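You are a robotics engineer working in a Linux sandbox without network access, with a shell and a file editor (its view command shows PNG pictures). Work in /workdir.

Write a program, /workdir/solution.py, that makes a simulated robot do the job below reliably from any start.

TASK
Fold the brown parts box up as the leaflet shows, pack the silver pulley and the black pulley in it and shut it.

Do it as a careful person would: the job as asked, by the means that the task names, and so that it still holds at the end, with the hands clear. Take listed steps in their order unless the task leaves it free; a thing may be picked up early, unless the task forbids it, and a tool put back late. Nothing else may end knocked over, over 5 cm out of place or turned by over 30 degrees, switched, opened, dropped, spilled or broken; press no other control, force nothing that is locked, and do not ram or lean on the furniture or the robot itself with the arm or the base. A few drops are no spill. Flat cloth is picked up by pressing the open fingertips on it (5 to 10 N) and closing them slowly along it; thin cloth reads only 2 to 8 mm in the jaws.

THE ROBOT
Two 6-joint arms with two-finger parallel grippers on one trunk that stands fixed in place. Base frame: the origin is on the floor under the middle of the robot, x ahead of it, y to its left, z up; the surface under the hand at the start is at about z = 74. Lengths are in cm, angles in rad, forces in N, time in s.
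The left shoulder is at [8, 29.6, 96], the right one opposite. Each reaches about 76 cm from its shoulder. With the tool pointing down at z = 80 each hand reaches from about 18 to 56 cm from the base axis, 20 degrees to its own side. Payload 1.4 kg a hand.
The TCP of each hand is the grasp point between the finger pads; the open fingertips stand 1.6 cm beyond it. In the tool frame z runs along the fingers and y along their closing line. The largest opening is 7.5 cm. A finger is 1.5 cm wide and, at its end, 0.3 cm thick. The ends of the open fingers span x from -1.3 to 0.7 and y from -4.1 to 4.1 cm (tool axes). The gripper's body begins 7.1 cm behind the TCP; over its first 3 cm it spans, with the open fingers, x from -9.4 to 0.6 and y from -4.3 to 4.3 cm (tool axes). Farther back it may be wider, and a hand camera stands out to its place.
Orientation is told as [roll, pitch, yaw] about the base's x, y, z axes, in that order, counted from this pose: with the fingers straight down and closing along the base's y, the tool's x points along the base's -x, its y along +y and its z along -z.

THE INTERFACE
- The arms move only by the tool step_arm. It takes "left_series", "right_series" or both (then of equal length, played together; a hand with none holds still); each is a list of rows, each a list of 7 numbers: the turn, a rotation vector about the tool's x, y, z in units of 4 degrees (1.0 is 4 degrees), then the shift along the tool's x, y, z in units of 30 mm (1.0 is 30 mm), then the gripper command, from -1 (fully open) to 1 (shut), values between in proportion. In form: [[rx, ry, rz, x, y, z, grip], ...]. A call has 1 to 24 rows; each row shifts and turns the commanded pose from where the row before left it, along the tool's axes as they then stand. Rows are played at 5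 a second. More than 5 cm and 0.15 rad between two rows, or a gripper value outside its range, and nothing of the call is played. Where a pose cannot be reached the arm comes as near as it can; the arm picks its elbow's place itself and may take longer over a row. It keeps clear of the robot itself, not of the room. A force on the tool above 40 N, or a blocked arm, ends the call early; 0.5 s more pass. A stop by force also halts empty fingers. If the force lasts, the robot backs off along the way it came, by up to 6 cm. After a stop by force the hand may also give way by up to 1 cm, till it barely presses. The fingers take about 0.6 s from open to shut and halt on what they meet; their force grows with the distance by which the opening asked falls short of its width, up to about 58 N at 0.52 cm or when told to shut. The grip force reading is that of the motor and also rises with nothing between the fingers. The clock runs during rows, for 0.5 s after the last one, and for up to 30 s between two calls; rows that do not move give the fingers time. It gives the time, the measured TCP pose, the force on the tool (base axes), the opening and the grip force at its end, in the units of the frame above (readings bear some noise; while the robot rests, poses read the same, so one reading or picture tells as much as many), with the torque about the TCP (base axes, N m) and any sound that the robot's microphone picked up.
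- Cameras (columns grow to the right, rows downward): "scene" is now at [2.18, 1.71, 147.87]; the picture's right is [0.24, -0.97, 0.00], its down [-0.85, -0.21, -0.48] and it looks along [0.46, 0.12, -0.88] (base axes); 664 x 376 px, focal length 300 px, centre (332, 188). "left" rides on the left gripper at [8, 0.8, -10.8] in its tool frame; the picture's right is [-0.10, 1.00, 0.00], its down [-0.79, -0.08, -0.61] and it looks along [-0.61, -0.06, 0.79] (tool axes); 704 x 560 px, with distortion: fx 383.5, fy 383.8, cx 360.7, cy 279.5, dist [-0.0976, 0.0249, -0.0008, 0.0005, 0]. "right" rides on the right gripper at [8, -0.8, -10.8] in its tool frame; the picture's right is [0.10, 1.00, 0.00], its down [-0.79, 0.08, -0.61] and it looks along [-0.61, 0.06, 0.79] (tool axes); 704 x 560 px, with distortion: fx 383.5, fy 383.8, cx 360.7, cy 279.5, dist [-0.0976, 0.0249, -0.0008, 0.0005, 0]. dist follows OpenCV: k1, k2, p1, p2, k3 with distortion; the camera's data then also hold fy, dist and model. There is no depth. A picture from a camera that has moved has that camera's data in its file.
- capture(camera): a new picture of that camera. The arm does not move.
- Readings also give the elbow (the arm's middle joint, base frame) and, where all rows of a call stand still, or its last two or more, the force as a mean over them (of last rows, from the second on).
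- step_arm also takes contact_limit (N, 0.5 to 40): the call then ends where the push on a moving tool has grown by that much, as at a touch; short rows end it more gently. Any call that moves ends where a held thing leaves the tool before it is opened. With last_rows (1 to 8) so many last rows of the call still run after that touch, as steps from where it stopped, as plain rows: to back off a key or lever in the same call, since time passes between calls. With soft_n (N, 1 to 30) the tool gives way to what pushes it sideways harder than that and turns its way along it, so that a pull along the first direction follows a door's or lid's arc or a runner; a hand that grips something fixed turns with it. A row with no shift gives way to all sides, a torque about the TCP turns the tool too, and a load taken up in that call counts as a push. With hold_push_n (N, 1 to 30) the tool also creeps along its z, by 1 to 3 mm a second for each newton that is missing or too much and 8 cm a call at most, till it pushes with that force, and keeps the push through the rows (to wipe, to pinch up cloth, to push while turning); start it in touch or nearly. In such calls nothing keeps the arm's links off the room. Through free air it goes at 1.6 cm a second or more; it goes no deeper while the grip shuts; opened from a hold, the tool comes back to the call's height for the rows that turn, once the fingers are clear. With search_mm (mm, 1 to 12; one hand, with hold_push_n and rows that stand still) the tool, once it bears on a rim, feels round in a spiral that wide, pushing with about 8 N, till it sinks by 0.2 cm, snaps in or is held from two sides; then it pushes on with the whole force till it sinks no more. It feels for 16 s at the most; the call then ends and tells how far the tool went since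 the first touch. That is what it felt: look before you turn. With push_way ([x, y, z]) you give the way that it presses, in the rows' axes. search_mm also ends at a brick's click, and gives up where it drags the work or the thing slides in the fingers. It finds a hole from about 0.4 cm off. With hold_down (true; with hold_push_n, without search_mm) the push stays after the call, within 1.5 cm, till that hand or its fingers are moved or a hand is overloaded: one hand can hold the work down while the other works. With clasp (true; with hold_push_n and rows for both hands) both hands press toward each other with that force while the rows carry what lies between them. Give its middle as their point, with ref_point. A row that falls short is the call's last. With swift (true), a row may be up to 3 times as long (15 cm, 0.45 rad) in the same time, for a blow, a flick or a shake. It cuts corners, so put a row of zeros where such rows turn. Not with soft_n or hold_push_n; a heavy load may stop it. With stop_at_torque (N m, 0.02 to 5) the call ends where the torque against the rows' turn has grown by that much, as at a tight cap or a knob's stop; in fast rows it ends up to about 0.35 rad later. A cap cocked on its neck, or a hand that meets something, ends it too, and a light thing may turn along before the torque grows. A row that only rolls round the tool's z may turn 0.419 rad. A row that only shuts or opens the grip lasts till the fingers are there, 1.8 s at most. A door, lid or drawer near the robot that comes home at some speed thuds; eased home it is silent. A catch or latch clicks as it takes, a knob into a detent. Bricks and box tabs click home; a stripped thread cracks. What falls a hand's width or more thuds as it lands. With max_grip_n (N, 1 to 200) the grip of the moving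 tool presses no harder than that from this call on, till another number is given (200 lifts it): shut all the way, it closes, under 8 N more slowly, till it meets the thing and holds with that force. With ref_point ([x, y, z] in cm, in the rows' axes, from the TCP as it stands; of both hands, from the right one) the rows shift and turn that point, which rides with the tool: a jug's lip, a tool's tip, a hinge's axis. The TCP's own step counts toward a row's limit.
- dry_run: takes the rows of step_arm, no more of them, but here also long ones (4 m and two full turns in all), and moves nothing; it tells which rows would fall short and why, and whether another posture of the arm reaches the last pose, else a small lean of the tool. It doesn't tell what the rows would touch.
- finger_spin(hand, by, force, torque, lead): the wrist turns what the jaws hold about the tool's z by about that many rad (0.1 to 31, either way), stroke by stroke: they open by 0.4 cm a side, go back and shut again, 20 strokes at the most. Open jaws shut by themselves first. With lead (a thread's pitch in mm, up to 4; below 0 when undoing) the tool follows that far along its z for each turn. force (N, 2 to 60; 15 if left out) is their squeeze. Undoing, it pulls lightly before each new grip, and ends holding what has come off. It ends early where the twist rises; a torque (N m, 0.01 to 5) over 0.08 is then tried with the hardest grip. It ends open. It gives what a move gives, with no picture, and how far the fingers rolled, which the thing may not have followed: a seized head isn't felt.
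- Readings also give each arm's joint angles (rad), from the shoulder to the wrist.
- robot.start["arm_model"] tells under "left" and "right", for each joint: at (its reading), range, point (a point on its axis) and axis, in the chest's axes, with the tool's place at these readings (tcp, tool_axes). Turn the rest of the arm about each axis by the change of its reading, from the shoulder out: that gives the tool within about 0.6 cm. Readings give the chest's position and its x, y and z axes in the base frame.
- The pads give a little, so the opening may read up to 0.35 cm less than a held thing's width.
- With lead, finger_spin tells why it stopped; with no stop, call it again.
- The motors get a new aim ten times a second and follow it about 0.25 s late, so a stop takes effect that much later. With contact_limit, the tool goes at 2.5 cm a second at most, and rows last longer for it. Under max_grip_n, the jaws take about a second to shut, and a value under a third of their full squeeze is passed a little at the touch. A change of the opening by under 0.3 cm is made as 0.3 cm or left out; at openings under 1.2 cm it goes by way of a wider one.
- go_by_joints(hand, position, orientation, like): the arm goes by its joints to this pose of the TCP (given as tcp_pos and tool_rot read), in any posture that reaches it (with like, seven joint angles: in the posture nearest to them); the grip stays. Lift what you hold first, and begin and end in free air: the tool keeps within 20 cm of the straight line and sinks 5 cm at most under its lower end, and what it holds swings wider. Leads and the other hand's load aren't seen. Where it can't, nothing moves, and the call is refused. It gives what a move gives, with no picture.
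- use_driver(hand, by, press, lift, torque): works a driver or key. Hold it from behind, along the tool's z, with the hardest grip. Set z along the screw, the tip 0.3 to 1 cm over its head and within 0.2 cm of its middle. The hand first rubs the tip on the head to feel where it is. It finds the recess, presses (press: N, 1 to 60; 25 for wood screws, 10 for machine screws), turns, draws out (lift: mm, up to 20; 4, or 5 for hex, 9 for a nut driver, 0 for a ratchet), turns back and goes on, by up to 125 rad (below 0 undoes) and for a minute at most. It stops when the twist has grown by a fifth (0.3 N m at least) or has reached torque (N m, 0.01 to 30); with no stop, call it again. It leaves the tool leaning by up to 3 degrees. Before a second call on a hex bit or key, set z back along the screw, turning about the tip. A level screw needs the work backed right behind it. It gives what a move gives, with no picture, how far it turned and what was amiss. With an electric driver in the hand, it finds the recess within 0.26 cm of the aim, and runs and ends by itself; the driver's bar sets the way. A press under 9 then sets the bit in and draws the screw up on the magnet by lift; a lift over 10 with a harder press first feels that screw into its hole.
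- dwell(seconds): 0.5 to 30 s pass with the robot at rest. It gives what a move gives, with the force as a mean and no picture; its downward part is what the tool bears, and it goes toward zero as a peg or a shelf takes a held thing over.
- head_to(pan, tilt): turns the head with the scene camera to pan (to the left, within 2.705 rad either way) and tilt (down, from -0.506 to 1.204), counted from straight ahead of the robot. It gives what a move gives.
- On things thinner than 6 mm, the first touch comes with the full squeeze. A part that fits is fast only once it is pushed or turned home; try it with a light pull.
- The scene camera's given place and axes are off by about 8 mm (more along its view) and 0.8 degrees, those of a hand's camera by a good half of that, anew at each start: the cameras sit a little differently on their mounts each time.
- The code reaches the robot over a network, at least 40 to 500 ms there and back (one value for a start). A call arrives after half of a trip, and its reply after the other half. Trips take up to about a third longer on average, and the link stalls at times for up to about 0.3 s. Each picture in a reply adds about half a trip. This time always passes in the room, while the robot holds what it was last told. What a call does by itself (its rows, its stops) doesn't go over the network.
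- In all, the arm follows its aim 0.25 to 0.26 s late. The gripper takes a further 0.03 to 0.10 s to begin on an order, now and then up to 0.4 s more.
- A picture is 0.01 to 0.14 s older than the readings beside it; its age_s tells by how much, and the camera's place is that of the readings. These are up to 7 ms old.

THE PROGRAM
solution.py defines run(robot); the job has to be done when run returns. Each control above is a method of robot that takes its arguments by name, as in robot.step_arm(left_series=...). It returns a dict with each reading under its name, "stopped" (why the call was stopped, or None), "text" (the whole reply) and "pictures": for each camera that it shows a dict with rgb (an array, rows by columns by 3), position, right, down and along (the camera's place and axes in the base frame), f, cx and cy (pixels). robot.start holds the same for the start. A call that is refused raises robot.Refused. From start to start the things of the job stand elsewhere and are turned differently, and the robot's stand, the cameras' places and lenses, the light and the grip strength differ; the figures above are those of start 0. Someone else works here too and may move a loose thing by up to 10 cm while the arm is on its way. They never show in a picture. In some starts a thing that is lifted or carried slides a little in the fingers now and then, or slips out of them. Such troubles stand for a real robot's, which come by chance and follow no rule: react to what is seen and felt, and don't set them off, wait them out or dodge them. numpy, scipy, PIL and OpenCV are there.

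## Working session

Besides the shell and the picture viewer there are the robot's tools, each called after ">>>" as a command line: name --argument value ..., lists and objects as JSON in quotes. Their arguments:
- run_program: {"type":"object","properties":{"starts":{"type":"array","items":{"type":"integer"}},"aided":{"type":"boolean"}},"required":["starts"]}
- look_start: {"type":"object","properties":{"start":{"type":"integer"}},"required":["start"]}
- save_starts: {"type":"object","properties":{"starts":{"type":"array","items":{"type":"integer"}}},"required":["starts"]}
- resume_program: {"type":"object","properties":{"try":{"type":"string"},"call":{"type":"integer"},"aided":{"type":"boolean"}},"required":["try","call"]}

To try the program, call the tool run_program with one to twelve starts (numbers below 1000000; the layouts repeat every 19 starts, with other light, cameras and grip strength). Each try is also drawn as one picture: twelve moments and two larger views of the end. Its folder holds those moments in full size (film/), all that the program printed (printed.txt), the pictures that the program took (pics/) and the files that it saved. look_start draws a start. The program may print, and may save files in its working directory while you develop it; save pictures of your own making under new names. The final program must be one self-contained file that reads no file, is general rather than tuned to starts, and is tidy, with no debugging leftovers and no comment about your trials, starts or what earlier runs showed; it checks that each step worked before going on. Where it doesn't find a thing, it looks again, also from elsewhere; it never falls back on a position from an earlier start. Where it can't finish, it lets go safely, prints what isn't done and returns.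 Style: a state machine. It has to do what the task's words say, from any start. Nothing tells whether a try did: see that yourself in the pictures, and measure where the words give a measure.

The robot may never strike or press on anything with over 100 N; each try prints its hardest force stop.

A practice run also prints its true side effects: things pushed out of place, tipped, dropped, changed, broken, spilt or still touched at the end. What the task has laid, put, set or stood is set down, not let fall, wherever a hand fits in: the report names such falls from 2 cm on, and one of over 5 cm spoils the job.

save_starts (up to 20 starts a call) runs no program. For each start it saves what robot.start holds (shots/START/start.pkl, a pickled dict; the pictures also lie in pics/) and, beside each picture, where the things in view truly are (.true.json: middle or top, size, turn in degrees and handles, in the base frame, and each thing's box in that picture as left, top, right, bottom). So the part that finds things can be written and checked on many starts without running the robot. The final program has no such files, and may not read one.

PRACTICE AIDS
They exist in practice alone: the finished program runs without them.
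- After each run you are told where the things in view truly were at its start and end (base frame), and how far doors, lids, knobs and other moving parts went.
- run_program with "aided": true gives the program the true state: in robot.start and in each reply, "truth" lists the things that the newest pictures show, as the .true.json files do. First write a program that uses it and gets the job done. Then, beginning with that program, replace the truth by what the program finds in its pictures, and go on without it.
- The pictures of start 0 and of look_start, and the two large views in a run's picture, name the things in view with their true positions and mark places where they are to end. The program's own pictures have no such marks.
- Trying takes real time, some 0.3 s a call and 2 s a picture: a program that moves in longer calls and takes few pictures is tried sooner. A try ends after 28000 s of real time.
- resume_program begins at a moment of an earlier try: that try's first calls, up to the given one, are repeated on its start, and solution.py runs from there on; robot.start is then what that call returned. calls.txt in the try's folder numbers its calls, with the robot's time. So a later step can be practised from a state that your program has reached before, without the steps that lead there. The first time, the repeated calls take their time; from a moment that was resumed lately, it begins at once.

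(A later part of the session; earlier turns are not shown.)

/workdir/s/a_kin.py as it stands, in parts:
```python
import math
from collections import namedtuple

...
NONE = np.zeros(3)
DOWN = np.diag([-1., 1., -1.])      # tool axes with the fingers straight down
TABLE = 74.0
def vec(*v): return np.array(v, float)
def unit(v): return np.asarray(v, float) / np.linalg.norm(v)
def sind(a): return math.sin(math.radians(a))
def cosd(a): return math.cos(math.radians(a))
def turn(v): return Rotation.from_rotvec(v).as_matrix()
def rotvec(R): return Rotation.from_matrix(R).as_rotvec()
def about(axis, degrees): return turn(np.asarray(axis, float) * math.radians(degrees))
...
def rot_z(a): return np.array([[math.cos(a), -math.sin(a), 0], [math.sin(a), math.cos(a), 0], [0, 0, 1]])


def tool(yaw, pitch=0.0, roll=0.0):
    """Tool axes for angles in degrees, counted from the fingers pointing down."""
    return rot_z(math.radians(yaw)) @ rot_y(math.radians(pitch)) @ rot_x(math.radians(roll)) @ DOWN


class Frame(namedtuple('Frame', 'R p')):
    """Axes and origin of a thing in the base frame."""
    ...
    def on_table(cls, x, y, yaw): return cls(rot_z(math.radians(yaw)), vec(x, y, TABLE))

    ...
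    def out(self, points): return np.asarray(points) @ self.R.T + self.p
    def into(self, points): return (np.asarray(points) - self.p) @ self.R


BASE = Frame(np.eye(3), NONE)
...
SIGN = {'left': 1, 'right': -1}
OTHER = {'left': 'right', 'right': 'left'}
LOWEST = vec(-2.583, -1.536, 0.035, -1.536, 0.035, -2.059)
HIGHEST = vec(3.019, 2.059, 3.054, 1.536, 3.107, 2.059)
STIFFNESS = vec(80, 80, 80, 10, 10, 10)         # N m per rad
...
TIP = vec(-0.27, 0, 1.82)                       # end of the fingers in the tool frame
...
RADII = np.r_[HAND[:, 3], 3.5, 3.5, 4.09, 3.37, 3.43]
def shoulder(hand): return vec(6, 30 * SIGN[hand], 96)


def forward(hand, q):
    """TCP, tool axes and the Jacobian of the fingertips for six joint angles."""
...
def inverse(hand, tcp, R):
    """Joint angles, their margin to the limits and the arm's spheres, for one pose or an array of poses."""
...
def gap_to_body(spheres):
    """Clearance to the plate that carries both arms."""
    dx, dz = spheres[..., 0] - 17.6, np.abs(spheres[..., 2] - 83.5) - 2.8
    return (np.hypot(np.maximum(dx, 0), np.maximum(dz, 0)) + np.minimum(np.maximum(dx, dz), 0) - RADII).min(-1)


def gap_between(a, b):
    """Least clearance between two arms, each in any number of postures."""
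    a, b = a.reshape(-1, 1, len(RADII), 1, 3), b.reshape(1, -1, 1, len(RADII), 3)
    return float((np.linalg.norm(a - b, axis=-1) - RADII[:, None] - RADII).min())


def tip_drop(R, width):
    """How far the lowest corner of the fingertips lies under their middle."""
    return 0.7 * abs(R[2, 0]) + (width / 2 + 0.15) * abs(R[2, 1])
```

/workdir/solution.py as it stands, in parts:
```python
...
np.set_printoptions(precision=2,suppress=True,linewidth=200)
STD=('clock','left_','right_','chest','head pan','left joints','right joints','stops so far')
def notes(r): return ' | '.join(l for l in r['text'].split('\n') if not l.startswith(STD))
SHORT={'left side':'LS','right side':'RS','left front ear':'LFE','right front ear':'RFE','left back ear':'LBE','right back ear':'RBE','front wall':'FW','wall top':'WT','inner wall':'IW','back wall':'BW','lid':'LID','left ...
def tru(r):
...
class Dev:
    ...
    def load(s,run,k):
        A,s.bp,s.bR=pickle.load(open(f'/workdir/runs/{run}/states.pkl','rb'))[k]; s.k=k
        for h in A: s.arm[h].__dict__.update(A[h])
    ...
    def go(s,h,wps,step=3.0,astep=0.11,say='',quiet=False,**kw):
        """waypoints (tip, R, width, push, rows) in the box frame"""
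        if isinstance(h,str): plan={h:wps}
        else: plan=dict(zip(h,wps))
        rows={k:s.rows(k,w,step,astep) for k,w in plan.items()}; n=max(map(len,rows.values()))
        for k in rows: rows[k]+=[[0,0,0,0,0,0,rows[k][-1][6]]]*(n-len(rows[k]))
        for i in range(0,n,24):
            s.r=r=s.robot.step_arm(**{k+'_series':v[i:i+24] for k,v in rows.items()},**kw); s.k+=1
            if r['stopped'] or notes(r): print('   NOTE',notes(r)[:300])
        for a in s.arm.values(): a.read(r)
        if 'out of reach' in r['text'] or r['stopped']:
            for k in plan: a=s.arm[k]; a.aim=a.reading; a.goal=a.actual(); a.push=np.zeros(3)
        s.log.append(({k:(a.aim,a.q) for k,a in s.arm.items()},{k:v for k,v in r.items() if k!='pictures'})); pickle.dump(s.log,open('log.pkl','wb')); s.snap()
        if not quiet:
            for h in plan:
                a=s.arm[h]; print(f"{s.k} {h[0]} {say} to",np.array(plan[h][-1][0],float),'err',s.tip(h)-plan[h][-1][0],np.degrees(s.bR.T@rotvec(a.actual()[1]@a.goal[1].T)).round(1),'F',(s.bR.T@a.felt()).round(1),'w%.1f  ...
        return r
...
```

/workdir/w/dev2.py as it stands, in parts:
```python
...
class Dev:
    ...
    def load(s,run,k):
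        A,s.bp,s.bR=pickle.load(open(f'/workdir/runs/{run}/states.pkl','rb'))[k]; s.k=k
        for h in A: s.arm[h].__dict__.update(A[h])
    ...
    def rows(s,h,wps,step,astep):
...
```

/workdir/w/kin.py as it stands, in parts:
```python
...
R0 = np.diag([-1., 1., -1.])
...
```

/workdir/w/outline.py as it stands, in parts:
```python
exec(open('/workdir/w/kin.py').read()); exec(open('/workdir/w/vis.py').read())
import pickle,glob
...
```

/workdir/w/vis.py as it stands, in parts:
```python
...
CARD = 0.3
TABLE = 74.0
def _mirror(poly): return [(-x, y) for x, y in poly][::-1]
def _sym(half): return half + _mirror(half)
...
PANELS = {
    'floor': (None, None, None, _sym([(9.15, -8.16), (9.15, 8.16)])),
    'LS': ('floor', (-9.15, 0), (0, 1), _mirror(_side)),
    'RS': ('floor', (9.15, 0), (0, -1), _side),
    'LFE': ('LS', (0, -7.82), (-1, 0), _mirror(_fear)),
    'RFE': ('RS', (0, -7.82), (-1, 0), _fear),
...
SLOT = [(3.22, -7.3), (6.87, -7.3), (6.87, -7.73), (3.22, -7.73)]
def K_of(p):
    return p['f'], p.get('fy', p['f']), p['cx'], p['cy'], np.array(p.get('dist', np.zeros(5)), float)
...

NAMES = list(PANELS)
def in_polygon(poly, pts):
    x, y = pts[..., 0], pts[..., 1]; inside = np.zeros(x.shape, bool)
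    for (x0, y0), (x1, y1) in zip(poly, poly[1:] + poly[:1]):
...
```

```bash
cd /workdir; cat > s/c_rig.py <<'EOF'
# ---------------------------------------------------------------- moving the arms

OPEN = 7.5
Way = namedtuple('Way', 'tip R width push rows', defaults=(None, NONE, 1))     # push: force of the fingertips, in N


class Setback(Exception):
    """A step did not go as planned."""


class Arm:
    """One arm: what it was told, what it reads and how its readings differ from the truth."""

    def __init__(self, hand, reply):
        self.hand = hand
        along, right = unit([-8, -0.8 * SIGN[hand], 10.43]), unit([-0.1 * SIGN[hand], 1, 0])
        self.mount = Frame(np.stack([right, np.cross(along, right), along], 1), vec(8, 0.8 * SIGN[hand], -10.8))
        self.eye, self.apex = self.mount, None
        self.offset, self.shift = np.zeros(6), np.zeros(3)
        self.read(reply)
        self.width = self.opening
        self.stand_still()
        self.in_step = False

    def read(self, reply):
        R = Rotation.from_euler('xyz', reply[self.hand + '_tool_rot']).as_matrix() @ DOWN
        self.reading = vec(*reply[self.hand + '_tcp_pos']), R
        self.q = inverse(self.hand, *self.reading)[0]
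        self.opening, self.squeeze = reply[self.hand + '_width'], reply[self.hand + '_gripper_force']

    def stand_still(self):
        self.aim, self.goal, self.push = self.reading, self.actual(), NONE

    def actual(self, q=None):
        """Fingertips and tool axes at these joint readings."""
        tcp, R, _ = forward(self.hand, (self.q if q is None else q) + self.offset)
        return tcp + R @ TIP + self.shift, R

    def posture(self, tip, R):
        """Joint readings, margin and spheres of the arm with its fingertips there."""
        q, margin, spheres = inverse(self.hand, tip - self.shift - R @ TIP, R)
        q = q - self.offset
        return q, np.minimum(margin, np.minimum(q - LOWEST, HIGHEST - q).min(-1)), spheres

    def command(self, tip, R, push):
        """The pose to ask for, so that the soft joints exert the push."""
        q = self.posture(tip, R)[0]
        return forward(self.hand, q + forward(self.hand, q)[2][:3].T @ push / 100 / STIFFNESS)[:2]

    def joints_at(self, picture):
        R = np.array([picture['right'], picture['down'], picture['along']]).T @ self.mount.R.T
        R = Rotation.from_matrix(R).as_matrix()
        return inverse(self.hand, picture['position'] - R @ self.mount.p, R)[0]

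    def camera(self, picture):
        tip, R = self.actual(self.joints_at(picture))
        return Frame(R @ self.eye.R, tip + R @ (self.eye.p - TIP))


class Rig:
    """Both arms, moved by fingertip poses."""

    def __init__(self, robot):
        self.robot = robot
        self.arms = {hand: Arm(hand, robot.start) for hand in SIGN}
        self.leaflet = None

    def call(self, name, **arguments):
        try:
            reply = getattr(self.robot, name)(**arguments)
        except self.robot.Refused as refusal:
            raise Setback(f'{name} was refused: {refusal}')
        for arm in self.arms.values():
            if arm.hand + '_tcp_pos' in reply:
                arm.read(reply)
        return reply

    def wait(self, seconds): self.call('dwell', seconds=seconds)

    def room(self, hand, tip, R):
        """How comfortably an arm takes a pose (below 0: not at all), and its spheres."""
        _, margin, spheres = self.arms[hand].posture(tip, R)
        gap = gap_to_body(spheres)
        if self.leaflet is not None:
            gap = np.minimum(gap, self.leaflet.gap(spheres, RADII).min(-1))
        return np.minimum(margin, gap / 10), spheres

    def move(self, ways, frame=BASE, pace=3.0, **options):
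        """Take the fingertips of one or both hands through their ways, given in that frame."""
        tracks = {}
        for hand, path in ways.items():
            arm, tracks[hand] = self.arms[hand], []
            for way in path:
                (tip0, R0), tip, R, push = arm.goal, frame.out(way.tip), frame.R @ way.R, frame.R @ way.push
                spin, width = rotvec(R0.T @ R), arm.width if way.width is None else way.width
                n = math.ceil(max(np.linalg.norm(tip - tip0) / pace, np.linalg.norm(spin) / (0.04 * pace),
                                  np.linalg.norm(push - arm.push) / 3, way.rows) - 1e-6)
                for t in np.arange(1, n + 1) / n:
                    pose = arm.command(tip0 + t * (tip - tip0), R0 @ turn(t * spin), arm.push + t * (push - arm.push))
                    tracks[hand].append((*pose, arm.width + t * (width - arm.width)))
                arm.goal, arm.push, arm.width = (tip, R), push, width
        self.play(tracks, **options)

    def play(self, tracks, **options):
        """Send lists of commanded poses and openings as rows."""
        count = max(map(len, tracks.values()))
        queue = [{hand: track[min(i, len(track) - 1)] for hand, track in tracks.items()} for i in range(count)]
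        while queue:
            series, sources = {hand: [] for hand in tracks}, []
            for i, targets in enumerate(queue):
                while len(sources) < 24 and (not sources or sources[-1] != (i, True)):
                    sources.append((i, all([self.add_row(series[hand], self.arms[hand], *targets[hand]) for hand in tracks])))
            reply = self.call('step_arm', **{hand + '_series': rows for hand, rows in series.items()}, **options)
            done = len(sources)
            if reply['stopped'] or 'short by' in reply['text'] or 'out of reach' in reply['text']:
                let_go = 'left the tool' in reply['text']
                for hand in tracks:
                    self.arms[hand].aim = self.arms[hand].reading
                    if not let_go:
                        self.arms[hand].stand_still()
                        self.arms[hand].in_step = False
                if not let_go:
                    raise Setback(f'the move was cut short ({reply["stopped"] or "out of reach"})')
                done = int(reply['text'].split('stopped in row ')[1].split()[0]) if 'stopped in row ' in reply['text'] else done
            queue = queue[sources[done - 1][0] + sources[done - 1][1]:]

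    @staticmethod
    def add_row(rows, arm, tcp, R, width):
        """Append the longest row toward a pose and tell whether it gets there."""
        shift, spin = arm.aim[1].T @ (tcp - arm.aim[0]), rotvec(arm.aim[1].T @ R)
        share = 1 / max(1, np.linalg.norm(shift) / 4.5, np.linalg.norm(spin) / 0.14)
        grip = np.clip(1 - 2 * width / OPEN, -1, 1)
        rows.append([float(v) for v in (*spin * share / math.radians(4), *shift * share / 3, grip)])
        arm.aim = arm.aim[0] + arm.aim[1] @ shift * share, arm.aim[1] @ turn(spin * share)
        return share == 1

    def get_in_step(self, hand):
        """Make the commanded pose known again: rise a little and give the pose outright."""
        arm = self.arms[hand]
        tip, R = arm.actual()
        q = arm.q - vec(0, 0.06, 0, 0, 0, 0)
        tcp, R, _ = forward(hand, np.clip(q, LOWEST + 0.08, HIGHEST - 0.08))
        self.call('go_by_joints', hand=hand, position=tcp.tolist(), orientation=Rotation.from_matrix(R @ DOWN).as_euler('xyz').tolist())
        arm.aim, arm.push, arm.in_step = (tcp, R), NONE, True
        arm.goal = arm.actual(inverse(hand, tcp, R)[0])

    def route(self, hand, start, end, height):
        """Joint readings from one posture to another, arched up to that height over the table."""
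        arm = self.arms[hand]
        (tip0, _), (tip1, _) = arm.actual(start), arm.actual(end)
        length = np.linalg.norm(tip1 - tip0) + 10 * np.abs(end - start)[3:].max()
        n, route = max(2, math.ceil(max(length / 2.6, np.abs(end - start).max() / 0.09))), []
        for t in np.arange(1, n + 1) / n:
            q = start + t * (end - start)
            tip = arm.actual(q)[0]
            least = min(max(TABLE + height, min(tip0[2], tip1[2])), tip0[2] + 1.5 * t * length, tip1[2] + 1.5 * (1 - t) * length)
            q[1] -= max(0, least - tip[2]) / np.linalg.norm((tip - shoulder(hand))[:2])
            route.append(q)
        return route

    def resting(self, hand): return vec(-0.45, -0.1, 1.75, 1.25, math.pi / 2, 0)

    def travel(self, hand, tip, R, width=None, frame=BASE, height=10):
        """Go through free air to a pose, by way of the resting posture where the direct way is tight."""
        self.travel_to_posture(hand, self.arms[hand].posture(frame.out(tip), frame.R @ R)[0], width, height)

    def travel_to_posture(self, hand, end, width=None, height=10):
        arm, other = self.arms[hand], self.arms[OTHER[hand]]
        if not arm.in_step:
            self.get_in_step(hand)
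        start, rest = arm.posture(*arm.goal)[0], self.resting(hand)
        beside = inverse(other.hand, *other.aim)[2]

        def ease(route):
            room, spheres = self.room(hand, *map(np.array, zip(*map(arm.actual, route))))
            return min(room.min(), gap_between(spheres, beside) / 10)
        route = self.route(hand, start, end, height)
        if ease(route) < 0.06:
            tucked = [np.r_[q[0], rest[1:4], q[4:]] for q in (start, end)]
            ways = [[start, *via, end] for via in ([tucked[0], tucked[1]], [tucked[0], rest, tucked[1]])]
            route = max([route] + [sum((self.route(hand, a, b, height) for a, b in zip(w, w[1:])), []) for w in ways], key=ease)
        arm.width = arm.width if width is None else width
        arm.goal, arm.push = arm.actual(end), NONE
        self.play({hand: [(*forward(hand, q)[:2], arm.width) for q in route]})

    def park(self, hand, height=10):
        arm = self.arms[hand]
        if np.abs(arm.q - self.resting(hand)).max() > 0.1:
            self.travel_to_posture(hand, self.resting(hand), max(arm.width, 1.5), height)

EOF
python3 - <<'EOF'
import pickle,glob
g={}; exec(open('/workdir/s/a_kin.py').read()+open('/workdir/s/c_rig.py').read(),g)
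import numpy as np
np.set_printoptions(precision=2,suppress=True,linewidth=200)
for h in('left','right'):
    p,R,_=g['forward'](h,g['Rig'].resting(None,h)); print(p,R[:,2],g['inverse'](h,p,R)[1])
import json
for i in range(19):
    r=pickle.load(open(f'/workdir/shots/{i}/start.pkl','rb')); e=[]
    for h in('left','right'):
        q=np.array(r[h+'_joint angles'])[[0,1,3,4,5,6]]; e.append(np.linalg.norm(g['forward'](h,q)[0]-r[h+'_tcp_pos']))
    T=json.load(open(glob.glob(f'/workdir/shots/{i}/pics/*scene*.true.json')[0]))['things']
    print(i,r['chest position'],np.round(e,2),r['left_tcp_pos'],r['right_tcp_pos'],r['head pan, tilt'],[t['foot_top_z'] for t in T if t['name']=='brown parts box'],[t['size'] for t in T if t['name']=='brown parts box'])
EOF
```

```text
[ 29.18  41.2  101.93] [ 0.22  0.1  -0.97] 0.28599999999999937
[ 29.18 -41.2  101.93] [ 0.22 -0.1  -0.97] 0.28599999999999937
0 [0.01, 0.02, 96.0] [0.03 0.04] [31.11, 24.11, 95.11] [29.65, -40.69, 98.09] [0.246, 1.073] [[74.0, 74.3]] [[18.3, 16.3, 0.3]]
1 [0.01, 0.0, 96.0] [0.05 0.03] [34.44, 19.43, 95.24] [27.62, -44.17, 99.2] [0.342, 1.194] [[74.0, 74.3]] [[18.3, 16.3, 0.3]]
2 [0.01, 0.0, 95.98] [0.02 0.06] [27.36, 1.58, 95.33] [30.62, -24.83, 102.69] [-0.201, 1.087] [[74.0, 74.3]] [[18.3, 16.3, 0.3]]
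3 [-0.01, 0.0, 95.99] [0.03 0.07] [29.92, 25.6, 98.31] [37.55, -45.0, 95.04] [0.33, 1.094] [[74.0, 74.3]] [[18.3, 16.3, 0.3]]
4 [0.0, 0.0, 96.0] [0.03 0.03] [26.05, 8.02, 101.75] [25.69, -47.11, 99.05] [-0.106, 1.059] [[74.0, 74.3]] [[18.3, 16.3, 0.3]]
5 [0.0, -0.0, 95.99] [0.02 0.03] [26.65, 45.52, 101.88] [32.07, -53.09, 95.19] [-0.346, 1.089] [[74.0, 74.3]] [[18.3, 16.3, 0.3]]
6 [0.01, 0.0, 95.99] [0.05 0.01] [30.76, 13.09, 95.13] [28.47, -17.56, 100.44] [-0.232, 1.133] [[74.0, 74.3]] [[18.3, 16.3, 0.3]]
7 [0.01, -0.01, 96.0] [0.07 0.04] [32.94, 21.82, 95.22] [34.58, -50.1, 95.18] [-0.086, 1.005] [[74.0, 74.3]] [[18.3, 16.3, 0.3]]
8 [0.01, -0.02, 96.0] [0.06 0.02] [26.19, 7.96, 101.15] [29.96, -14.79, 97.59] [-0.169, 1.086] [[74.0, 74.3]] [[18.3, 16.3, 0.3]]
9 [0.0, -0.0, 95.99] [0.03 0.05] [28.86, 30.29, 95.17] [30.5, -38.94, 95.06] [0.408, 1.072] [[74.0, 74.3]] [[18.3, 16.3, 0.3]]
10 [0.01, 0.01, 95.99] [0.03 0.04] [31.27, 11.84, 98.31] [25.53, -47.36, 100.64] [-0.365, 1.14] [[74.0, 74.3]] [[18.3, 16.3, 0.3]]
11 [0.01, 0.0, 95.97] [0.03 0.02] [28.23, 43.49, 95.11] [33.76, -20.28, 95.26] [0.002, 1.004] [[74.0, 74.3]] [[18.3, 16.3, 0.3]]
12 [0.02, -0.01, 96.0] [0.01 0.03] [26.0, 8.6, 99.55] [34.58, -19.14, 95.24] [-0.234, 1.114] [[74.0, 74.3]] [[18.3, 16.3, 0.3]]
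13 [-0.0, 0.0, 96.0] [0.02 0.05] [30.84, 12.76, 95.16] [31.86, -53.29, 95.2] [0.147, 1.201] [[74.0, 74.3]] [[18.3, 16.3, 0.3]]
14 [-0.0, -0.01, 95.98] [0.03 0.03] [30.77, 13.0, 95.16] [33.81, -51.03, 95.2] [-0.23, 1.086] [[74.0, 74.3]] [[18.3, 16.3, 0.3]]
15 [0.01, 0.0, 96.0] [0.04 0.03] [29.77, 25.74, 97.98] [29.25, -41.78, 94.96] [-0.005, 1.164] [[74.0, 74.3]] [[18.3, 16.3, 0.3]]
16 [0.01, 0.02, 95.99] [0.06 0.01] [37.93, 18.59, 95.28] [30.29, -14.02, 98.33] [-0.115, 1.155] [[74.0, 74.3]] [[18.3, 16.3, 0.3]]
17 [0.0, 0.0, 96.02] [0.04 0.07] [31.67, 23.64, 100.06] [36.99, -45.94, 94.95] [0.211, 1.136] [[74.0, 74.3]] [[18.3, 16.3, 0.3]]
18 [0.01, -0.01, 96.0] [0.04 0.02] [27.27, 44.71, 101.47] [30.99, -54.11, 95.3] [0.192, 1.127] [[74.0, 74.3]] [[18.3, 16.3, 0.3]]
```

```bash
cd /workdir; cat > s/e_job.py <<'EOF'
# ---------------------------------------------------------------- the job

ROLL = 36           # how far a hand leans over a panel that it folds, in degrees
COMFORT = 0.13      # least joint margin of a planned pose, in rad


class Pinch:
    """One finger stands on the card `inset` inside a crease; the other takes the panel beyond it by its edge."""

    def __init__(self, fold, hand, along, flip, pitch):
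        point, outward, self.length = fold
        self.hand, self.out = hand, vec(*outward, 0)
        self.axis = np.cross(self.out, Z)
        self.point = vec(*point, CARD) + along * self.axis
        self.R = tool(math.degrees(math.atan2(outward[1], outward[0])) - 90 + 180 * flip, pitch)
        self.inset = 3.0

    def way(self, roll, width, press=0.0, rows=1, jaws=None, lift=0.0):
        Q = about(self.axis, roll)
        tip = self.point - self.inset * self.out + Q @ (self.out * width / 2 + Z * tip_drop(self.R, 0)) + Z * lift
        return Way(tip, Q @ self.R, width if jaws is None else jaws, -Z * press, rows)

    def keys(self): return {self.hand: [self.way(0, 6, lift=7), self.way(-3, 6, lift=-3), self.way(ROLL + 4, 4, lift=-3)]}

    def span(self, roll, height):
        """Opening at which the panel's edge lies that high on the outer finger."""
        return self.inset * cosd(roll) + math.sqrt(max(self.length ** 2 - (self.inset * sind(roll) + height) ** 2, 0))

    def width_for(self, angle):
        """Opening at which the outer fingertip bends the panel that far."""
        return self.inset * (cosd(ROLL) + sind(ROLL) * cosd(angle - ROLL) / sind(angle - ROLL)) - 0.3


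# point on the crease, way out from it, length of the panel; and how far along the crease a pinch may sit
FOLDS = {'right side': (((9.15, 0), (1, 0), 3.92), 4), 'left side': (((-9.15, 0), (-1, 0), 3.92), 4),
         'hem': (((0, -12.4), (0, -1), 4.07), 1), 'front wall': (((0, -8.16), (0, -1), 4.5), 1),
         'right wing': (((8.68, 20.8), (1, 0), 3.14), 2.5), 'left wing': (((-8.68, 20.8), (-1, 0), 3.14), 2.5),
         'flap': (((0, 27.34), (0, 1), 3.16), 3)}
EARS = {'left front ear': (-1, -1), 'right front ear': (1, -1), 'left back ear': (-1, 1), 'right back ear': (1, 1)}


def upright_tools(leans=(0, 14, 27)):
    """Tool axes all round, upright and leaning every way, with the lean of each."""
    return [(about(rot_z(math.radians(way)) @ X, lean) @ tool(yaw), lean) for yaw in range(0, 360, 30)
            for lean in leans for way in range(0, 360 if lean else 1, 45)]


class Job:
    def __init__(self, robot):
        self.rig = Rig(robot)
        self.arms = self.rig.arms
        self.box, self.angles = None, dict.fromkeys(NAMES[1:], 0.0)

    def angle(self, name):
        return self.angles['wall top'] + self.angles['inner wall'] if name == 'hem' else self.angles[name]

    # ---- planning

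    def rate(self, options, frame):
        """options: (hand, ways, penalty). Returns the worth of each and the spheres of its arm."""
        worth, spheres = np.zeros(len(options)), [None] * len(options)
        for hand in SIGN:
            mine = [i for i, option in enumerate(options) if option[0] == hand]
            if mine:
                tips = frame.out([[way.tip for way in options[i][1]] for i in mine])
                room, balls = self.rig.room(hand, tips, frame.R @ np.array([[way.R for way in options[i][1]] for i in mine]))
                for i, r, b in zip(mine, room.min(1), balls):
                    worth[i], spheres[i] = min(r, 0.3) - options[i][2], b
        return worth, spheres

    def pick(self, options, what):
        worth = self.rate(options, self.box)[0]
        if worth.max() < 0.03:
            raise Setback(f'no hand reaches {what}')
        return int(np.argmax(worth))

    def pick_with_holder(self, options, spots, what):
        """The best option together with a pose in which the other hand holds the box down."""
        worth, spheres = self.rate(options, self.box)
        poses = [(vec(*spot, CARD + tip_drop(R, OPEN)), R, abs(pitch)) for spot in spots for yaw in range(0, 360, 30)
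                 for pitch in (-28, -14, 0, 12, 24) for R in [tool(yaw, pitch)]]
        holds = [(hand, [Way(tip + Z * dz, R) for dz in (7, -3)], 0.001 * lean, tip) for hand in SIGN for tip, R, lean in poses]
        hold_worth, hold_spheres = self.rate(holds, self.box)
        best = (0.03, None, None)
        for i in np.argsort(-worth)[:25]:
            for j in [j for j in np.argsort(-hold_worth) if holds[j][0] != options[i][0]][:120]:
                if min(worth[i], hold_worth[j]) > best[0]:
                    score = min(worth[i], hold_worth[j], gap_between(spheres[i], hold_spheres[j]) / 20)
                    best = max(best, (score, i, j), key=lambda b: b[0])
        if best[1] is None:
            raise Setback(f'the hands cannot work together at {what}')
        hand, ways, _, tip = holds[best[2]]
        self.note('pair', what, best[0])
        return best[1], (hand, tip, ways[0].R)

    # ---- basic moves

    def move(self, hand, ways, **options): self.rig.move({hand: ways}, self.box, **options)

    def approach(self, hand, way, height=10):
        self.rig.travel(hand, way.tip, way.R, way.width, self.box, height)

    def hold_down(self, hand, tip, R, press):
        self.approach(hand, Way(tip + Z * 7, R, OPEN))
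        self.move(hand, [Way(tip + Z, R), Way(tip, R, rows=3), Way(tip, R, push=-Z * press, rows=3)], max_grip_n=200)

    def let_go(self, hand):
        tip, R = self.arms[hand].goal
        self.rig.move({hand: [Way(tip, R, rows=3), Way(tip + Z, R, rows=2), Way(tip + Z * 7, R)]})

    def drag(self, goal):
        """Slide the box over the mat by its floor."""
        press = 7
        for share in (1, 0.7, 0.45, 0.25):
            spin, shift = share * (goal.yaw - self.box.yaw), share * self.box.into(goal.p) * [1, 1, 0]
            options = []
            for hand, spot, yaw, pitch in product(SIGN, ((0, -3), (0, 3), (-3, 0), (3, 0)), range(0, 360, 20), (-25, -12, 0, 15)):
                R = tool(yaw, pitch)
                tip = vec(*spot, CARD + tip_drop(R, OPEN))
                keys = [Way(t * shift + about(Z, t * spin) @ tip + Z * dz, about(Z, t * spin) @ R)
                        for t, dz in ((0, 0), (0, 7), (0.5, -1), (1.15, -1), (1, 7))]
                options.append((hand, keys, 0.002 * abs(pitch)))
            worth = self.rate(options, self.box)[0]
            if worth.max() > COMFORT:
                break
        hand, keys, _ = options[self.pick(options, 'the floor of the box')]
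        (tip, R), (end, R1) = keys[0][:2], (keys[-1].tip - Z * 7, keys[-1].R)
        pull = unit(end - tip + 1e-6) * 0.45 * press * min(1, np.linalg.norm(end - tip) / 2) - Z * press
        self.rig.park(OTHER[hand])
        self.hold_down(hand, tip, R, press)
        self.move(hand, [Way(tip, R, push=pull, rows=2), Way(end, R1, push=pull), Way(end, R1, push=-Z * press, rows=3)], pace=1.0)
        self.let_go(hand)
        self.sense(hand)

    # ---- folding

    def pinch_at(self, name):
        fold, slack = FOLDS[name]
        pinches = [Pinch(fold, hand, along, flip, pitch) for hand in SIGN for along in (-slack, 0, slack)
                   for flip in (0, 1) for pitch in (-24, -12, 0, 12, 22)]
        options = [(p.hand, p.keys()[p.hand], 0.25 * abs(p.R[2, 0])) for p in pinches]
        pinch = pinches[self.pick(options, 'the ' + name)]
        self.note('pinch', name, pinch.hand, pinch.point, math.degrees(math.asin(pinch.R[2, 0])))
        self.rig.park(OTHER[pinch.hand])
        return pinch

    def leave_pinch(self, pinch, roll, width, press):
        wide = min(OPEN, max(6.3, width + 1))
        self.move(pinch.hand, [pinch.way(roll, width + 0.3, press, jaws=min(OPEN, width + 1)), pinch.way(roll, wide, press * 0.8, 2),
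                               pinch.way(roll / 2, wide, press / 2, 4), pinch.way(0, wide, 0, 4), pinch.way(0, wide, lift=7)],
                  max_grip_n=200)

    def bite(self, name):
        """Lift a flat panel by a quick roll of the hand, far enough for it to stay off the mat."""
        pinch, press = self.pinch_at(name), 24
        pinch.inset = 1.2 if name == 'hem' else 0.9
        hand, span = pinch.hand, pinch.inset + pinch.length
        wide = span + 0.6
        self.approach(hand, pinch.way(-3, wide, lift=6))
        self.sense(hand)
        self.move(hand, [pinch.way(-3, wide, lift=1), pinch.way(-3, wide, 0, 3), pinch.way(-3, wide, press / 3, 2)], max_grip_n=200)
        self.move(hand, [pinch.way(-2, span, press / 3, 2), pinch.way(-2, span, press, 2)])
        self.move(hand, [pinch.way(-2, span, press, jaws=0), pinch.way(-2, span, press, 4, jaws=0)], max_grip_n=18)
        span = self.arms[hand].opening
        self.move(hand, [pinch.way(roll, min(span, pinch.span(roll, 0.1)), press, jaws=0) for roll in range(4, 41, 6)])
        self.leave_pinch(pinch, 40, span, press)
        self.sense(hand)

    def fold(self, name, angle, seconds=10):
        """Raise a panel that is off the mat: by about 55 degrees while it is low, else on to that angle."""
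        pinch, press, now = self.pinch_at(name), 23, self.angle(name)
        hand, height = pinch.hand, pinch.length * sind(min(now, 60)) + (0.5 if name == 'front wall' else 0)
        pinch.inset = min(3.2, 6.8 - pinch.length * cosd(now))
        width = pinch.inset + pinch.length * cosd(now)
        wide = min(OPEN, max(width + 0.8, pinch.inset + 1.5))
        self.approach(hand, pinch.way(-2.3, wide, lift=7))
        self.sense(hand)
        width = min(width - 0.55, wide - 0.4)
        self.move(hand, [pinch.way(-2.3, wide, lift=1), pinch.way(-2.3, wide, 0, 3), pinch.way(3, wide, press, 5),
                         pinch.way(3, width, press), pinch.way(3, width, press)], max_grip_n=200)
        if now < 30:
            pinch.inset = self.arms[hand].opening - pinch.length * cosd(now) - 0.1
        ways = []
        for roll in range(3, ROLL + 1, 3):
            width = min(width, pinch.span(roll, height))
            ways.append(pinch.way(roll + width / 2, width, press))
            if pinch.inset * sind(roll) + height > 0.9 * pinch.length:
                break
        if now >= 30:
            width = pinch.width_for(angle)
            ways += [pinch.way(ROLL + 2, max(width + 0.6, pinch.width_for(115)), press, 4), pinch.way(ROLL + 2, width, press)]
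        self.move(hand, ways + [ways[-1]])
        self.rig.wait(seconds)
        self.note('held', name)
        self.leave_pinch(pinch, ROLL if now >= 30 else roll, width, press)
        self.sense(hand)

    def ear_way(self, name, angle, R, push=0.0, lift=0.0, rows=1):
        """Shut fingertips against the outer face of an ear that stands at this angle."""
        sx, sy = EARS[name]
        side = self.angles['right side' if sx > 0 else 'left side']
        up, inward = vec(sx * cosd(side), 0, sind(side)), vec(-sx * sind(side), 0, cosd(side))
        along, normal = cosd(angle) * sy * Y + sind(angle) * inward, cosd(angle) * inward - sind(angle) * sy * Y
        depth = 1.3
        rise = depth / max(-up @ R[:, 2], 0.5)
        outline = np.array([[x * (0.7 + 0.8 * d * (x < 0)), y * (0.3 + 0.2 * d), -d] for x in (-1, 1) for y in (-1, 1) for d in (0, rise)])
        reach = (outline @ R.T @ normal).max() + CARD / 2
        tip = vec(sx * 9.15, sy * 7.82, CARD / 2) + up * (3.72 - depth) + along * 3.0 - normal * reach
        return Way(tip + Z * lift, R, 0.0, normal * push, rows)

    def fold_ear(self, name, angle, seconds=10):
        start = self.angles[name] - 18
        tools = upright_tools()
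        options = [(hand, [self.ear_way(name, a, R, lift=dz) for a, dz in ((start, 5), (start, 0), (70, 0), (angle, 0))], 0.003 * lean)
                   for hand in SIGN for R, lean in tools]
        spots = ((0, 20), (0, 14), (0, 4)) if EARS[name][1] < 0 else ((0, -13), (0, -4))
        i, (holder, tip, R) = self.pick_with_holder(options, spots, 'the ' + name)
        hand, Re = options[i][0], options[i][1][0].R
        self.note('ear', hand, holder, tip, Re[:, 2], Re[:, 0])
        self.rig.park(hand)
        self.hold_down(holder, tip, R, 12)
        self.approach(hand, self.ear_way(name, start, Re, lift=5))
        self.sense(hand)
        self.move(hand, [self.ear_way(name, start, Re, rows=5)] + [self.ear_way(name, a, Re, 0.9) for a in np.linspace(start + 18, angle, 16)]
                  + [self.ear_way(name, angle, Re, 0.9, rows=2)], max_grip_n=200)
        self.rig.wait(seconds)
        self.note('held', name)
        self.move(hand, [self.ear_way(name, a, Re) for a in np.linspace(angle, 0.6 * angle - 15, 7)] + [self.ear_way(name, 0.6 * angle - 15, Re, lift=5)])
        self.let_go(holder)
        self.sense(hand)

EOF
python3 - <<'EOF'
s=open('/workdir/w/vis.py').read()
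ren={'LS':'left side','RS':'right side','LFE':'left front ear','RFE':'right front ear','LBE':'left back ear','RBE':'right back ear','FW':'front wall','WT':'wall top','IW':'inner wall','BW':'back wall','LID':'lid','LW':'left wing','RW':'right wing','FL':'flap'}
p=s[s.index('def _mirror'):s.index('def K_of')]
for k,v in ren.items(): p=p.replace(f"'{k}'",f"'{v}'")
open('/workdir/s/b_box.py','w').write('# ---------------------------------------------------------------- the box\n\nCARD = 0.3\n'+p+'NAMES = list(PANELS)\n\n')
EOF
sed -i 's/^from collections import namedtuple/from collections import namedtuple\nfrom itertools import product/' s/a_kin.py
cat > s/x_dev.py <<'EOF'
import pickle, glob
np.set_printoptions(precision=2,suppress=True,linewidth=200)
SHORT={'left side':'LS','right side':'RS','left front ear':'LFE','right front ear':'RFE','left back ear':'LBE','right back ear':'RBE','front wall':'FW','wall top':'WT','inner wall':'IW','back wall':'BW','lid':'LID','left wing':'LW','right wing':'RW','flap':'FL'}
STD=('clock','left_','right_','chest','head pan','left joints','right joints','stops so far')
def notes(r): return ' | '.join(l for l in r['text'].split('\n') if not l.startswith(STD))
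def true_state(r):
    A={}; box=None; P={}
    for t in r.get('truth') or []:
        n=t['name']; m=n[16:].replace('lid ','') if n[16:]!='lid' else 'lid'
        if n=='brown parts box': box=(*t['centre'],t['yaw'],t['tilt'])
        elif m in SHORT: A[m]=t['now']
        elif 'pulley' in n: P[n.split()[0]]=t['centre']
    return box,A,P
def true_frame(r):
    T={t['name']:t for t in r['truth']}; a=[];b=[]
    for n,k,v in (('','centre',(0,0)),(' left side','pivot',(-9.15,0)),(' right side','pivot',(9.15,0)),(' front wall','pivot',(0,-8.16)),(' back wall','pivot',(0,8.16))):
        n='brown parts box'+n
        if n in T: a.append(complex(*v)); b.append(complex(*T[n][k][:2]))
    if len(a)<2: return None
    a=np.array(a);b=np.array(b); z=np.sum((b-b.mean())*np.conj(a-a.mean())); z/=abs(z); c=b.mean()-z*a.mean()
    return Frame.on_table(c.real,c.imag,math.degrees(np.angle(z)))
def true_text(r):
    box,A,P=true_state(r)
    return ' '.join(f'{SHORT[k]}={A[k]:.0f}' for k in SHORT if k in A and abs(A[k])>1.5)+' B'+str(box).replace(' ','')
class DevJob(Job):
    verbose=False
    def __init__(s,robot,run=None,k=0):
        super().__init__(robot); s.k=k; s.r=robot.start; s.states={}; call=s.rig.call
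        def logged(name,**kw):
            try: r=call(name,**kw)
            finally: s.k+=1
            s.r={**s.r,**r}
            if name!='capture' and notes(r) and name!='go_by_joints': print('   NOTE',s.k,notes(r)[:250])
            if s.verbose and name=='step_arm': s.show(*[h for h in SIGN if h+'_series' in kw])
            return r
        s.rig.call=logged
        if run: s.load(run,k)
    def show(s,*hands):
        for h in hands:
            a=s.arms[h]; tip,R=a.actual()
            print(' ',s.k,h[0],'to',s.box.into(a.goal[0]),'err',(tip-a.goal[0])@s.box.R,(np.degrees(rotvec(R@a.goal[1].T))@s.box.R).round(1),'w%.1f g%.1f'%(a.opening,a.squeeze),true_text(s.r))
    def mark(s,label=''):
        s.states[s.k]=({h:dict(a.__dict__) for h,a in s.arms.items()},{k:v for k,v in s.__dict__.items() if k not in('rig','arms','r','states','k','verbose')},s.rig.leaflet)
        pickle.dump(plain(s.states),open('states2.pkl','wb')); print('MARK',s.k,label,true_text(s.r))
    def load(s,run,k):
        A,D,s.rig.leaflet=unplain(pickle.load(open(glob.glob(f'/workdir/runs/{run}*/states2.pkl')[0],'rb')))[k]; s.__dict__.update(D)
        for h in A: s.arms[h].__dict__.update(A[h])
    def load_old(s,run,k):
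        A,bp,bR=pickle.load(open(f'/workdir/runs/{run}/states.pkl','rb'))[k]; s.k=k
        for h,o in A.items():
            a=s.arms[h]; a.offset,a.shift,a.apex,a.eye=o['offset'],o['shift'],o['apex'],Frame(o['cam_R'],o['cam_t']); a.stand_still()
    def note(s,*a): print(s.k,*[round(float(v),2) if isinstance(v,float) else v for v in a],true_text(s.r) if a[0]=='held' else '')
    def sense(s,hand=None):
        s.rig.call('capture',camera='scene')
        s.box=true_frame(s.r) or s.box; s.angles.update(true_state(s.r)[1])
def plain(o):
    if isinstance(o,tuple) and hasattr(o,'_fields'): return ('@nt',type(o).__name__,[plain(v) for v in o])
    if isinstance(o,dict): return {k:plain(v) for k,v in o.items()}
    if isinstance(o,(list,tuple)): return type(o)(plain(v) for v in o)
    return o
def unplain(o):
    if isinstance(o,tuple) and len(o)==3 and isinstance(o[0],str) and o[0]=='@nt': return globals()[o[1]](*[unplain(v) for v in o[2]])
    if isinstance(o,dict): return {k:unplain(v) for k,v in o.items()}
    if isinstance(o,(list,tuple)): return type(o)(unplain(v) for v in o)
    return o
EOF
cat > s/mk.sh <<'EOF'
#!/bin/bash
cd /workdir; cat s/[a-w]_*.py s/x_dev.py s/t.py > solution.py; python3 -c "import ast;ast.parse(open('solution.py').read())"
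EOF
chmod +x s/mk.sh
cat > s/t.py <<'EOF'
def run(robot):
    j=DevJob(robot); j.load_old('036_start6',50); j.sense()
    j.drag(Frame.on_table(39.5,11,0)); j.mark('drag')
    j.drag(Frame.on_table(39.5,11,0)); j.mark('drag')
    j.fold('right side',150); j.mark()
    j.bite('left side'); j.mark()
    j.fold('left side',150); j.mark()
    j.fold('left side',150); j.mark()
    j.verbose=True
    j.fold_ear('right front ear',135); j.mark()
EOF
s/mk.sh; tail -3 runs/036_start6/calls.txt
```

```text
48 117.3 s dwell
49 120.8 s step_arm
50 121.0 s capture
```

>>> resume_program --try "036_start6" --call 50 --aided true

```text
start 6: the program crashed; ended at 161 s after 18 calls; force stops 0; side effects: pk box right side is still touched; picture: runs/037_start6/film.png
truly, at the start (base frame, cm): brown parts box middle [34.8, 3.3, 74.1], turned -19.0 degrees; silver pulley middle [51.8, -10.0, 75.3], turned 134.0 degrees; brown parts box inside top [34.9, 3.5, 74.3], turned -19.0 degrees; black pulley middle [29.3, -18.9, 75.3], turned 109.0 degrees; brown parts box left back ear middle [27.6, 16.4, 74.1], turned to 0.0 degrees (shut 90.0, open 0.0); brown parts box back wall middle [38.1, 12.9, 74.1], turned to -0.0 degrees (shut 90.0, open 0.0); brown parts box left side middle [24.3, 6.9, 74.1], turned to 0.0 degrees (shut 90.0, open 0.0); brown parts box left lid wing middle [31.7, 25.5, 74.1], turned to 0.0 degrees (shut 90.0, open 0.0); brown parts box lid middle [41.2, 22.0, 74.1], turned to 0.0 degrees (shut 90.0, open 0.0); brown parts box inner wall middle [30.1, -10.5, 74.1], turned to 0.0 degrees (shut 90.0, open 0.0); brown parts box right back ear middle [48.6, 9.3, 74.1], turned to 0.0 degrees (shut 90.0, open 0.0); brown parts box left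 front ear middle [21.0, -2.8, 74.1], turned to 0.0 degrees (shut 90.0, open 0.0); brown parts box wall top middle [30.8, -8.4, 74.1], turned to 0.0 degrees (shut 90.0, open 0.0); brown parts box front wall middle [31.6, -6.3, 74.1], turned to -0.0 degrees (shut 90.0, open 0.0); brown parts box right side middle [45.3, -0.3, 74.1], turned to 0.0 degrees (shut 90.0, open 0.0); brown parts box right lid wing middle [50.9, 19.0, 74.1], turned to 0.0 degrees (shut 90.0, open 0.0)
truly, at the end (base frame, cm): brown parts box middle [38.1, 10.5, 74.1], turned -6.0 degrees; silver pulley middle [51.8, -10.0, 75.3], turned 134.0 degrees; brown parts box inside top [38.2, 10.6, 74.3], turned -6.0 degrees; black pulley middle [29.3, -18.9, 75.3], turned 109.0 degrees; brown parts box right side middle [46.7, 9.6, 76.1], turned to 105.0 degrees (shut 90.0, open 0.0); brown parts box right back ear middle [47.8, 19.6, 76.0], turned to -1.3 degrees (shut 90.0, open 0.0); brown parts box back wall middle [39.2, 20.5, 74.2], turned to 0.0 degrees (shut 90.0, open 0.0); brown parts box right front ear middle [45.7, -0.6, 76.0], turned to -1.2 degrees (shut 90.0, open 0.0); brown parts box right lid wing middle [50.3, 29.3, 74.2], turned to 0.0 degrees (shut 90.0, open 0.0); brown parts box front wall middle [37.1, 0.4, 74.2], turned to 0.0 degrees (shut 90.0, open 0.0); brown parts box lid middle [40.2, 30.1, 74.2], turned to -0.0 degrees (shut 90.0, open 0.0); brown parts box wall top middle [36.9, -1.9, 74.2], turned to -0.0 degrees (shut 90.0, open 0.0); brown parts box left side middle [27.1, 11.6, 74.2], turned to 0.0 degrees (shut 90.0, open 0.0); brown parts box left back ear middle [28.2, 21.6, 74.2], turned to 0.1 degrees (shut 90.0, open 0.0); brown parts box inner wall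 middle [36.6, -4.1, 74.2], turned to -0.0 degrees (shut 90.0, open 0.0); brown parts box left front ear middle [26.0, 1.4, 74.2], turned to 0.0 degrees (shut 90.0, open 0.0)
truly, parts that move: brown parts box left back ear turns from 90 (shut) to 0 (open) degrees: 0 at the start, 0 to 0.1 on the way, 0.1 at the end; brown parts box back wall turns from 90 (shut) to 0 (open) degrees: -0 at the start, -0 to -0 on the way, 0 at the end; brown parts box left side turns from 90 (shut) to 0 (open) degrees: 0 at the start, 0 to 0 on the way, 0 at the end; brown parts box left lid wing turns from 90 (shut) to 0 (open) degrees: 0 at the start, 0 to 0 on the way, 0 at the end; brown parts box lid turns from 90 (shut) to 0 (open) degrees: 0 at the start, 0 to 0 on the way, -0 at the end; brown parts box inner wall turns from 90 (shut) to 0 (open) degrees: 0 at the start, 0 to 0 on the way, -0 at the end; brown parts box right back ear turns from 90 (shut) to 0 (open) degrees: 0 at the start, -1.3 to 0 on the way, -1.3 at the end; brown parts box left front ear turns from 90 (shut) to 0 (open) degrees: 0 at the start, 0 to 0 on the way, 0 at the end
MARK 59 drag RS=74 B(38.5,8.7,74.2,-10.0,0)
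MARK 64 drag RS=74 B(39.6,10.3,74.2,-6.0,0)
64 pinch right side left [9.15 4.   0.3 ] 0.0 
   NOTE 68 stopped in row 8 (left hand): the arm was blocked; the commanded pose is now the measured one
Traceback (most recent call last):
  File "solution.py", line 644, in run
    j.fold('right side',150); j.mark()
    ~~~~~~^^^^^^^^^^^^^^^^^^
  File "solution.py", line 535, in fold
    self.move(hand, ways + [ways[-1]])
    ~~~~~~~~~^^^^^^^^^^^^^^^^^^^^^^^^^
  File "solution.py", line 441, in move
    def move(self, hand, ways, **options): self.rig.move({hand: ways}, self.box, **options)
                                           ~~~~~~~~~~~~~^^^^^^^^^^^^^^^^^^^^^^^^^^^^^^^^^^^
  File "solution.py", line 255, in move
    self.play(tracks, **options)
    ~~~~~~~~~^^^^^^^^^^^^^^^^^^^
  File "solution.py", line 276, in play
    raise Setback(f'the move was cut short ({reply["stopped"] or "out of reach"})')
<run_path>.Setback: the move was cut short (stopped in row 8 (left hand): the arm was blocked; the commanded pose is now the measured one)
```

View /workdir/runs/037_start6/film.png

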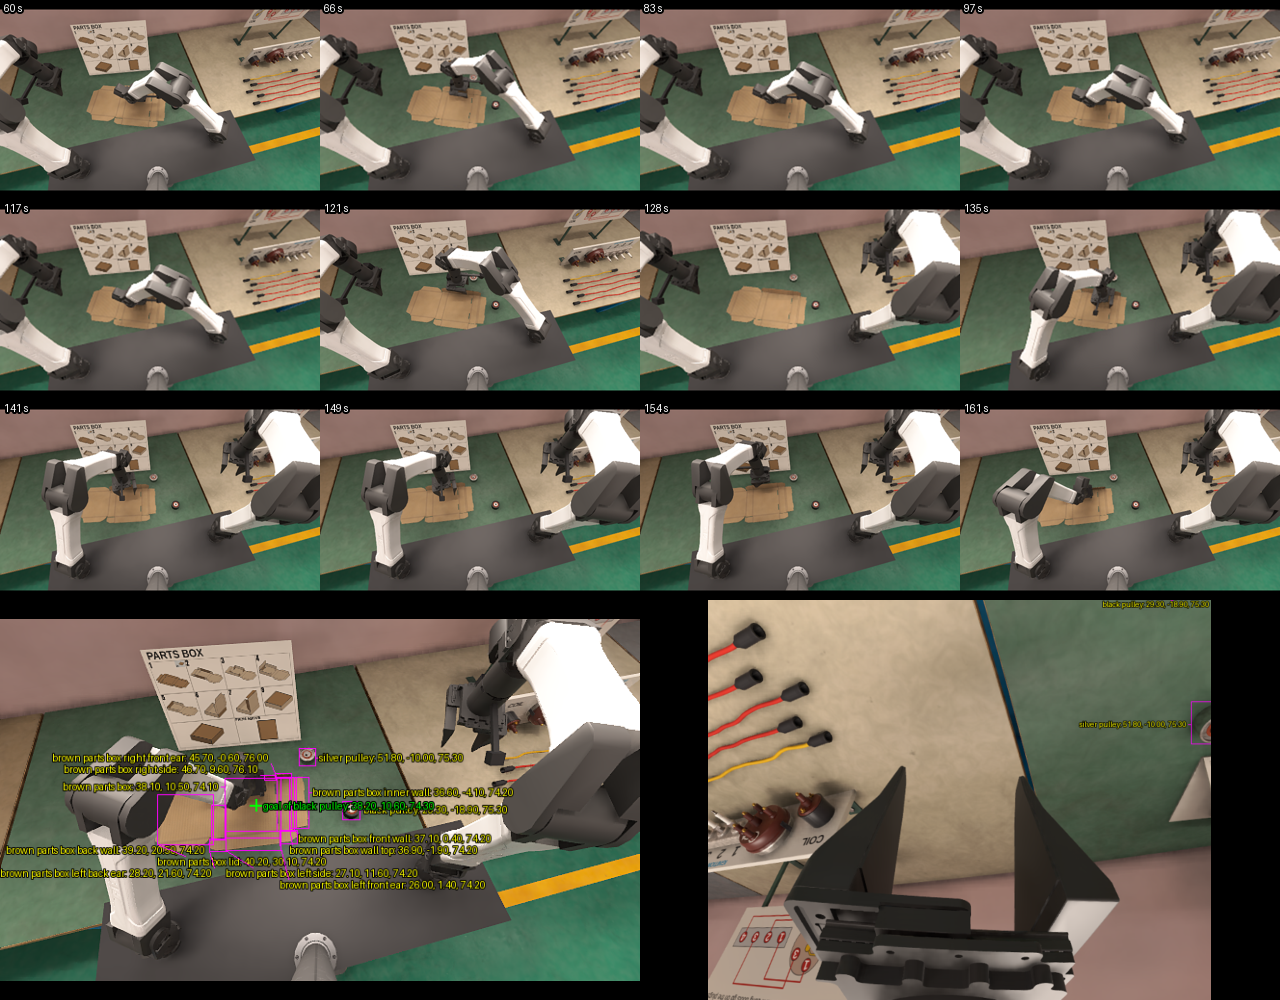

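```bash
cd /workdir; cat > s/t.py <<'EOF'
def run(robot):
    j=DevJob(robot,'037',64); j.sense()
    p=j.pinch_at('right side'); p.inset=3.2; h=p.hand; a=j.arms[h]
    j.approach(h,p.way(-2.3,6,lift=7))
    j.move(h,[p.way(-2.3,6,lift=1),p.way(-2.3,6,0,3),p.way(3,6,10,3)])
    for roll in (3,20,38):
      for F in (14,20,24,28):
        try:
            j.move(h,[p.way(roll,6,F,6)]); r=j.r
            print(roll,F,'cmd-meas',a.aim[0]-a.reading[0],np.degrees(rotvec(a.aim[1]@a.reading[1].T)),'dq',inverse(h,*a.aim)[0]-a.q,'ft',r[h+'_ft_force'],true_text(r))
        except Setback as e: print(roll,F,e,j.r[h+'_ft_force']); break
EOF
s/mk.sh
```

```text
(no output)
```

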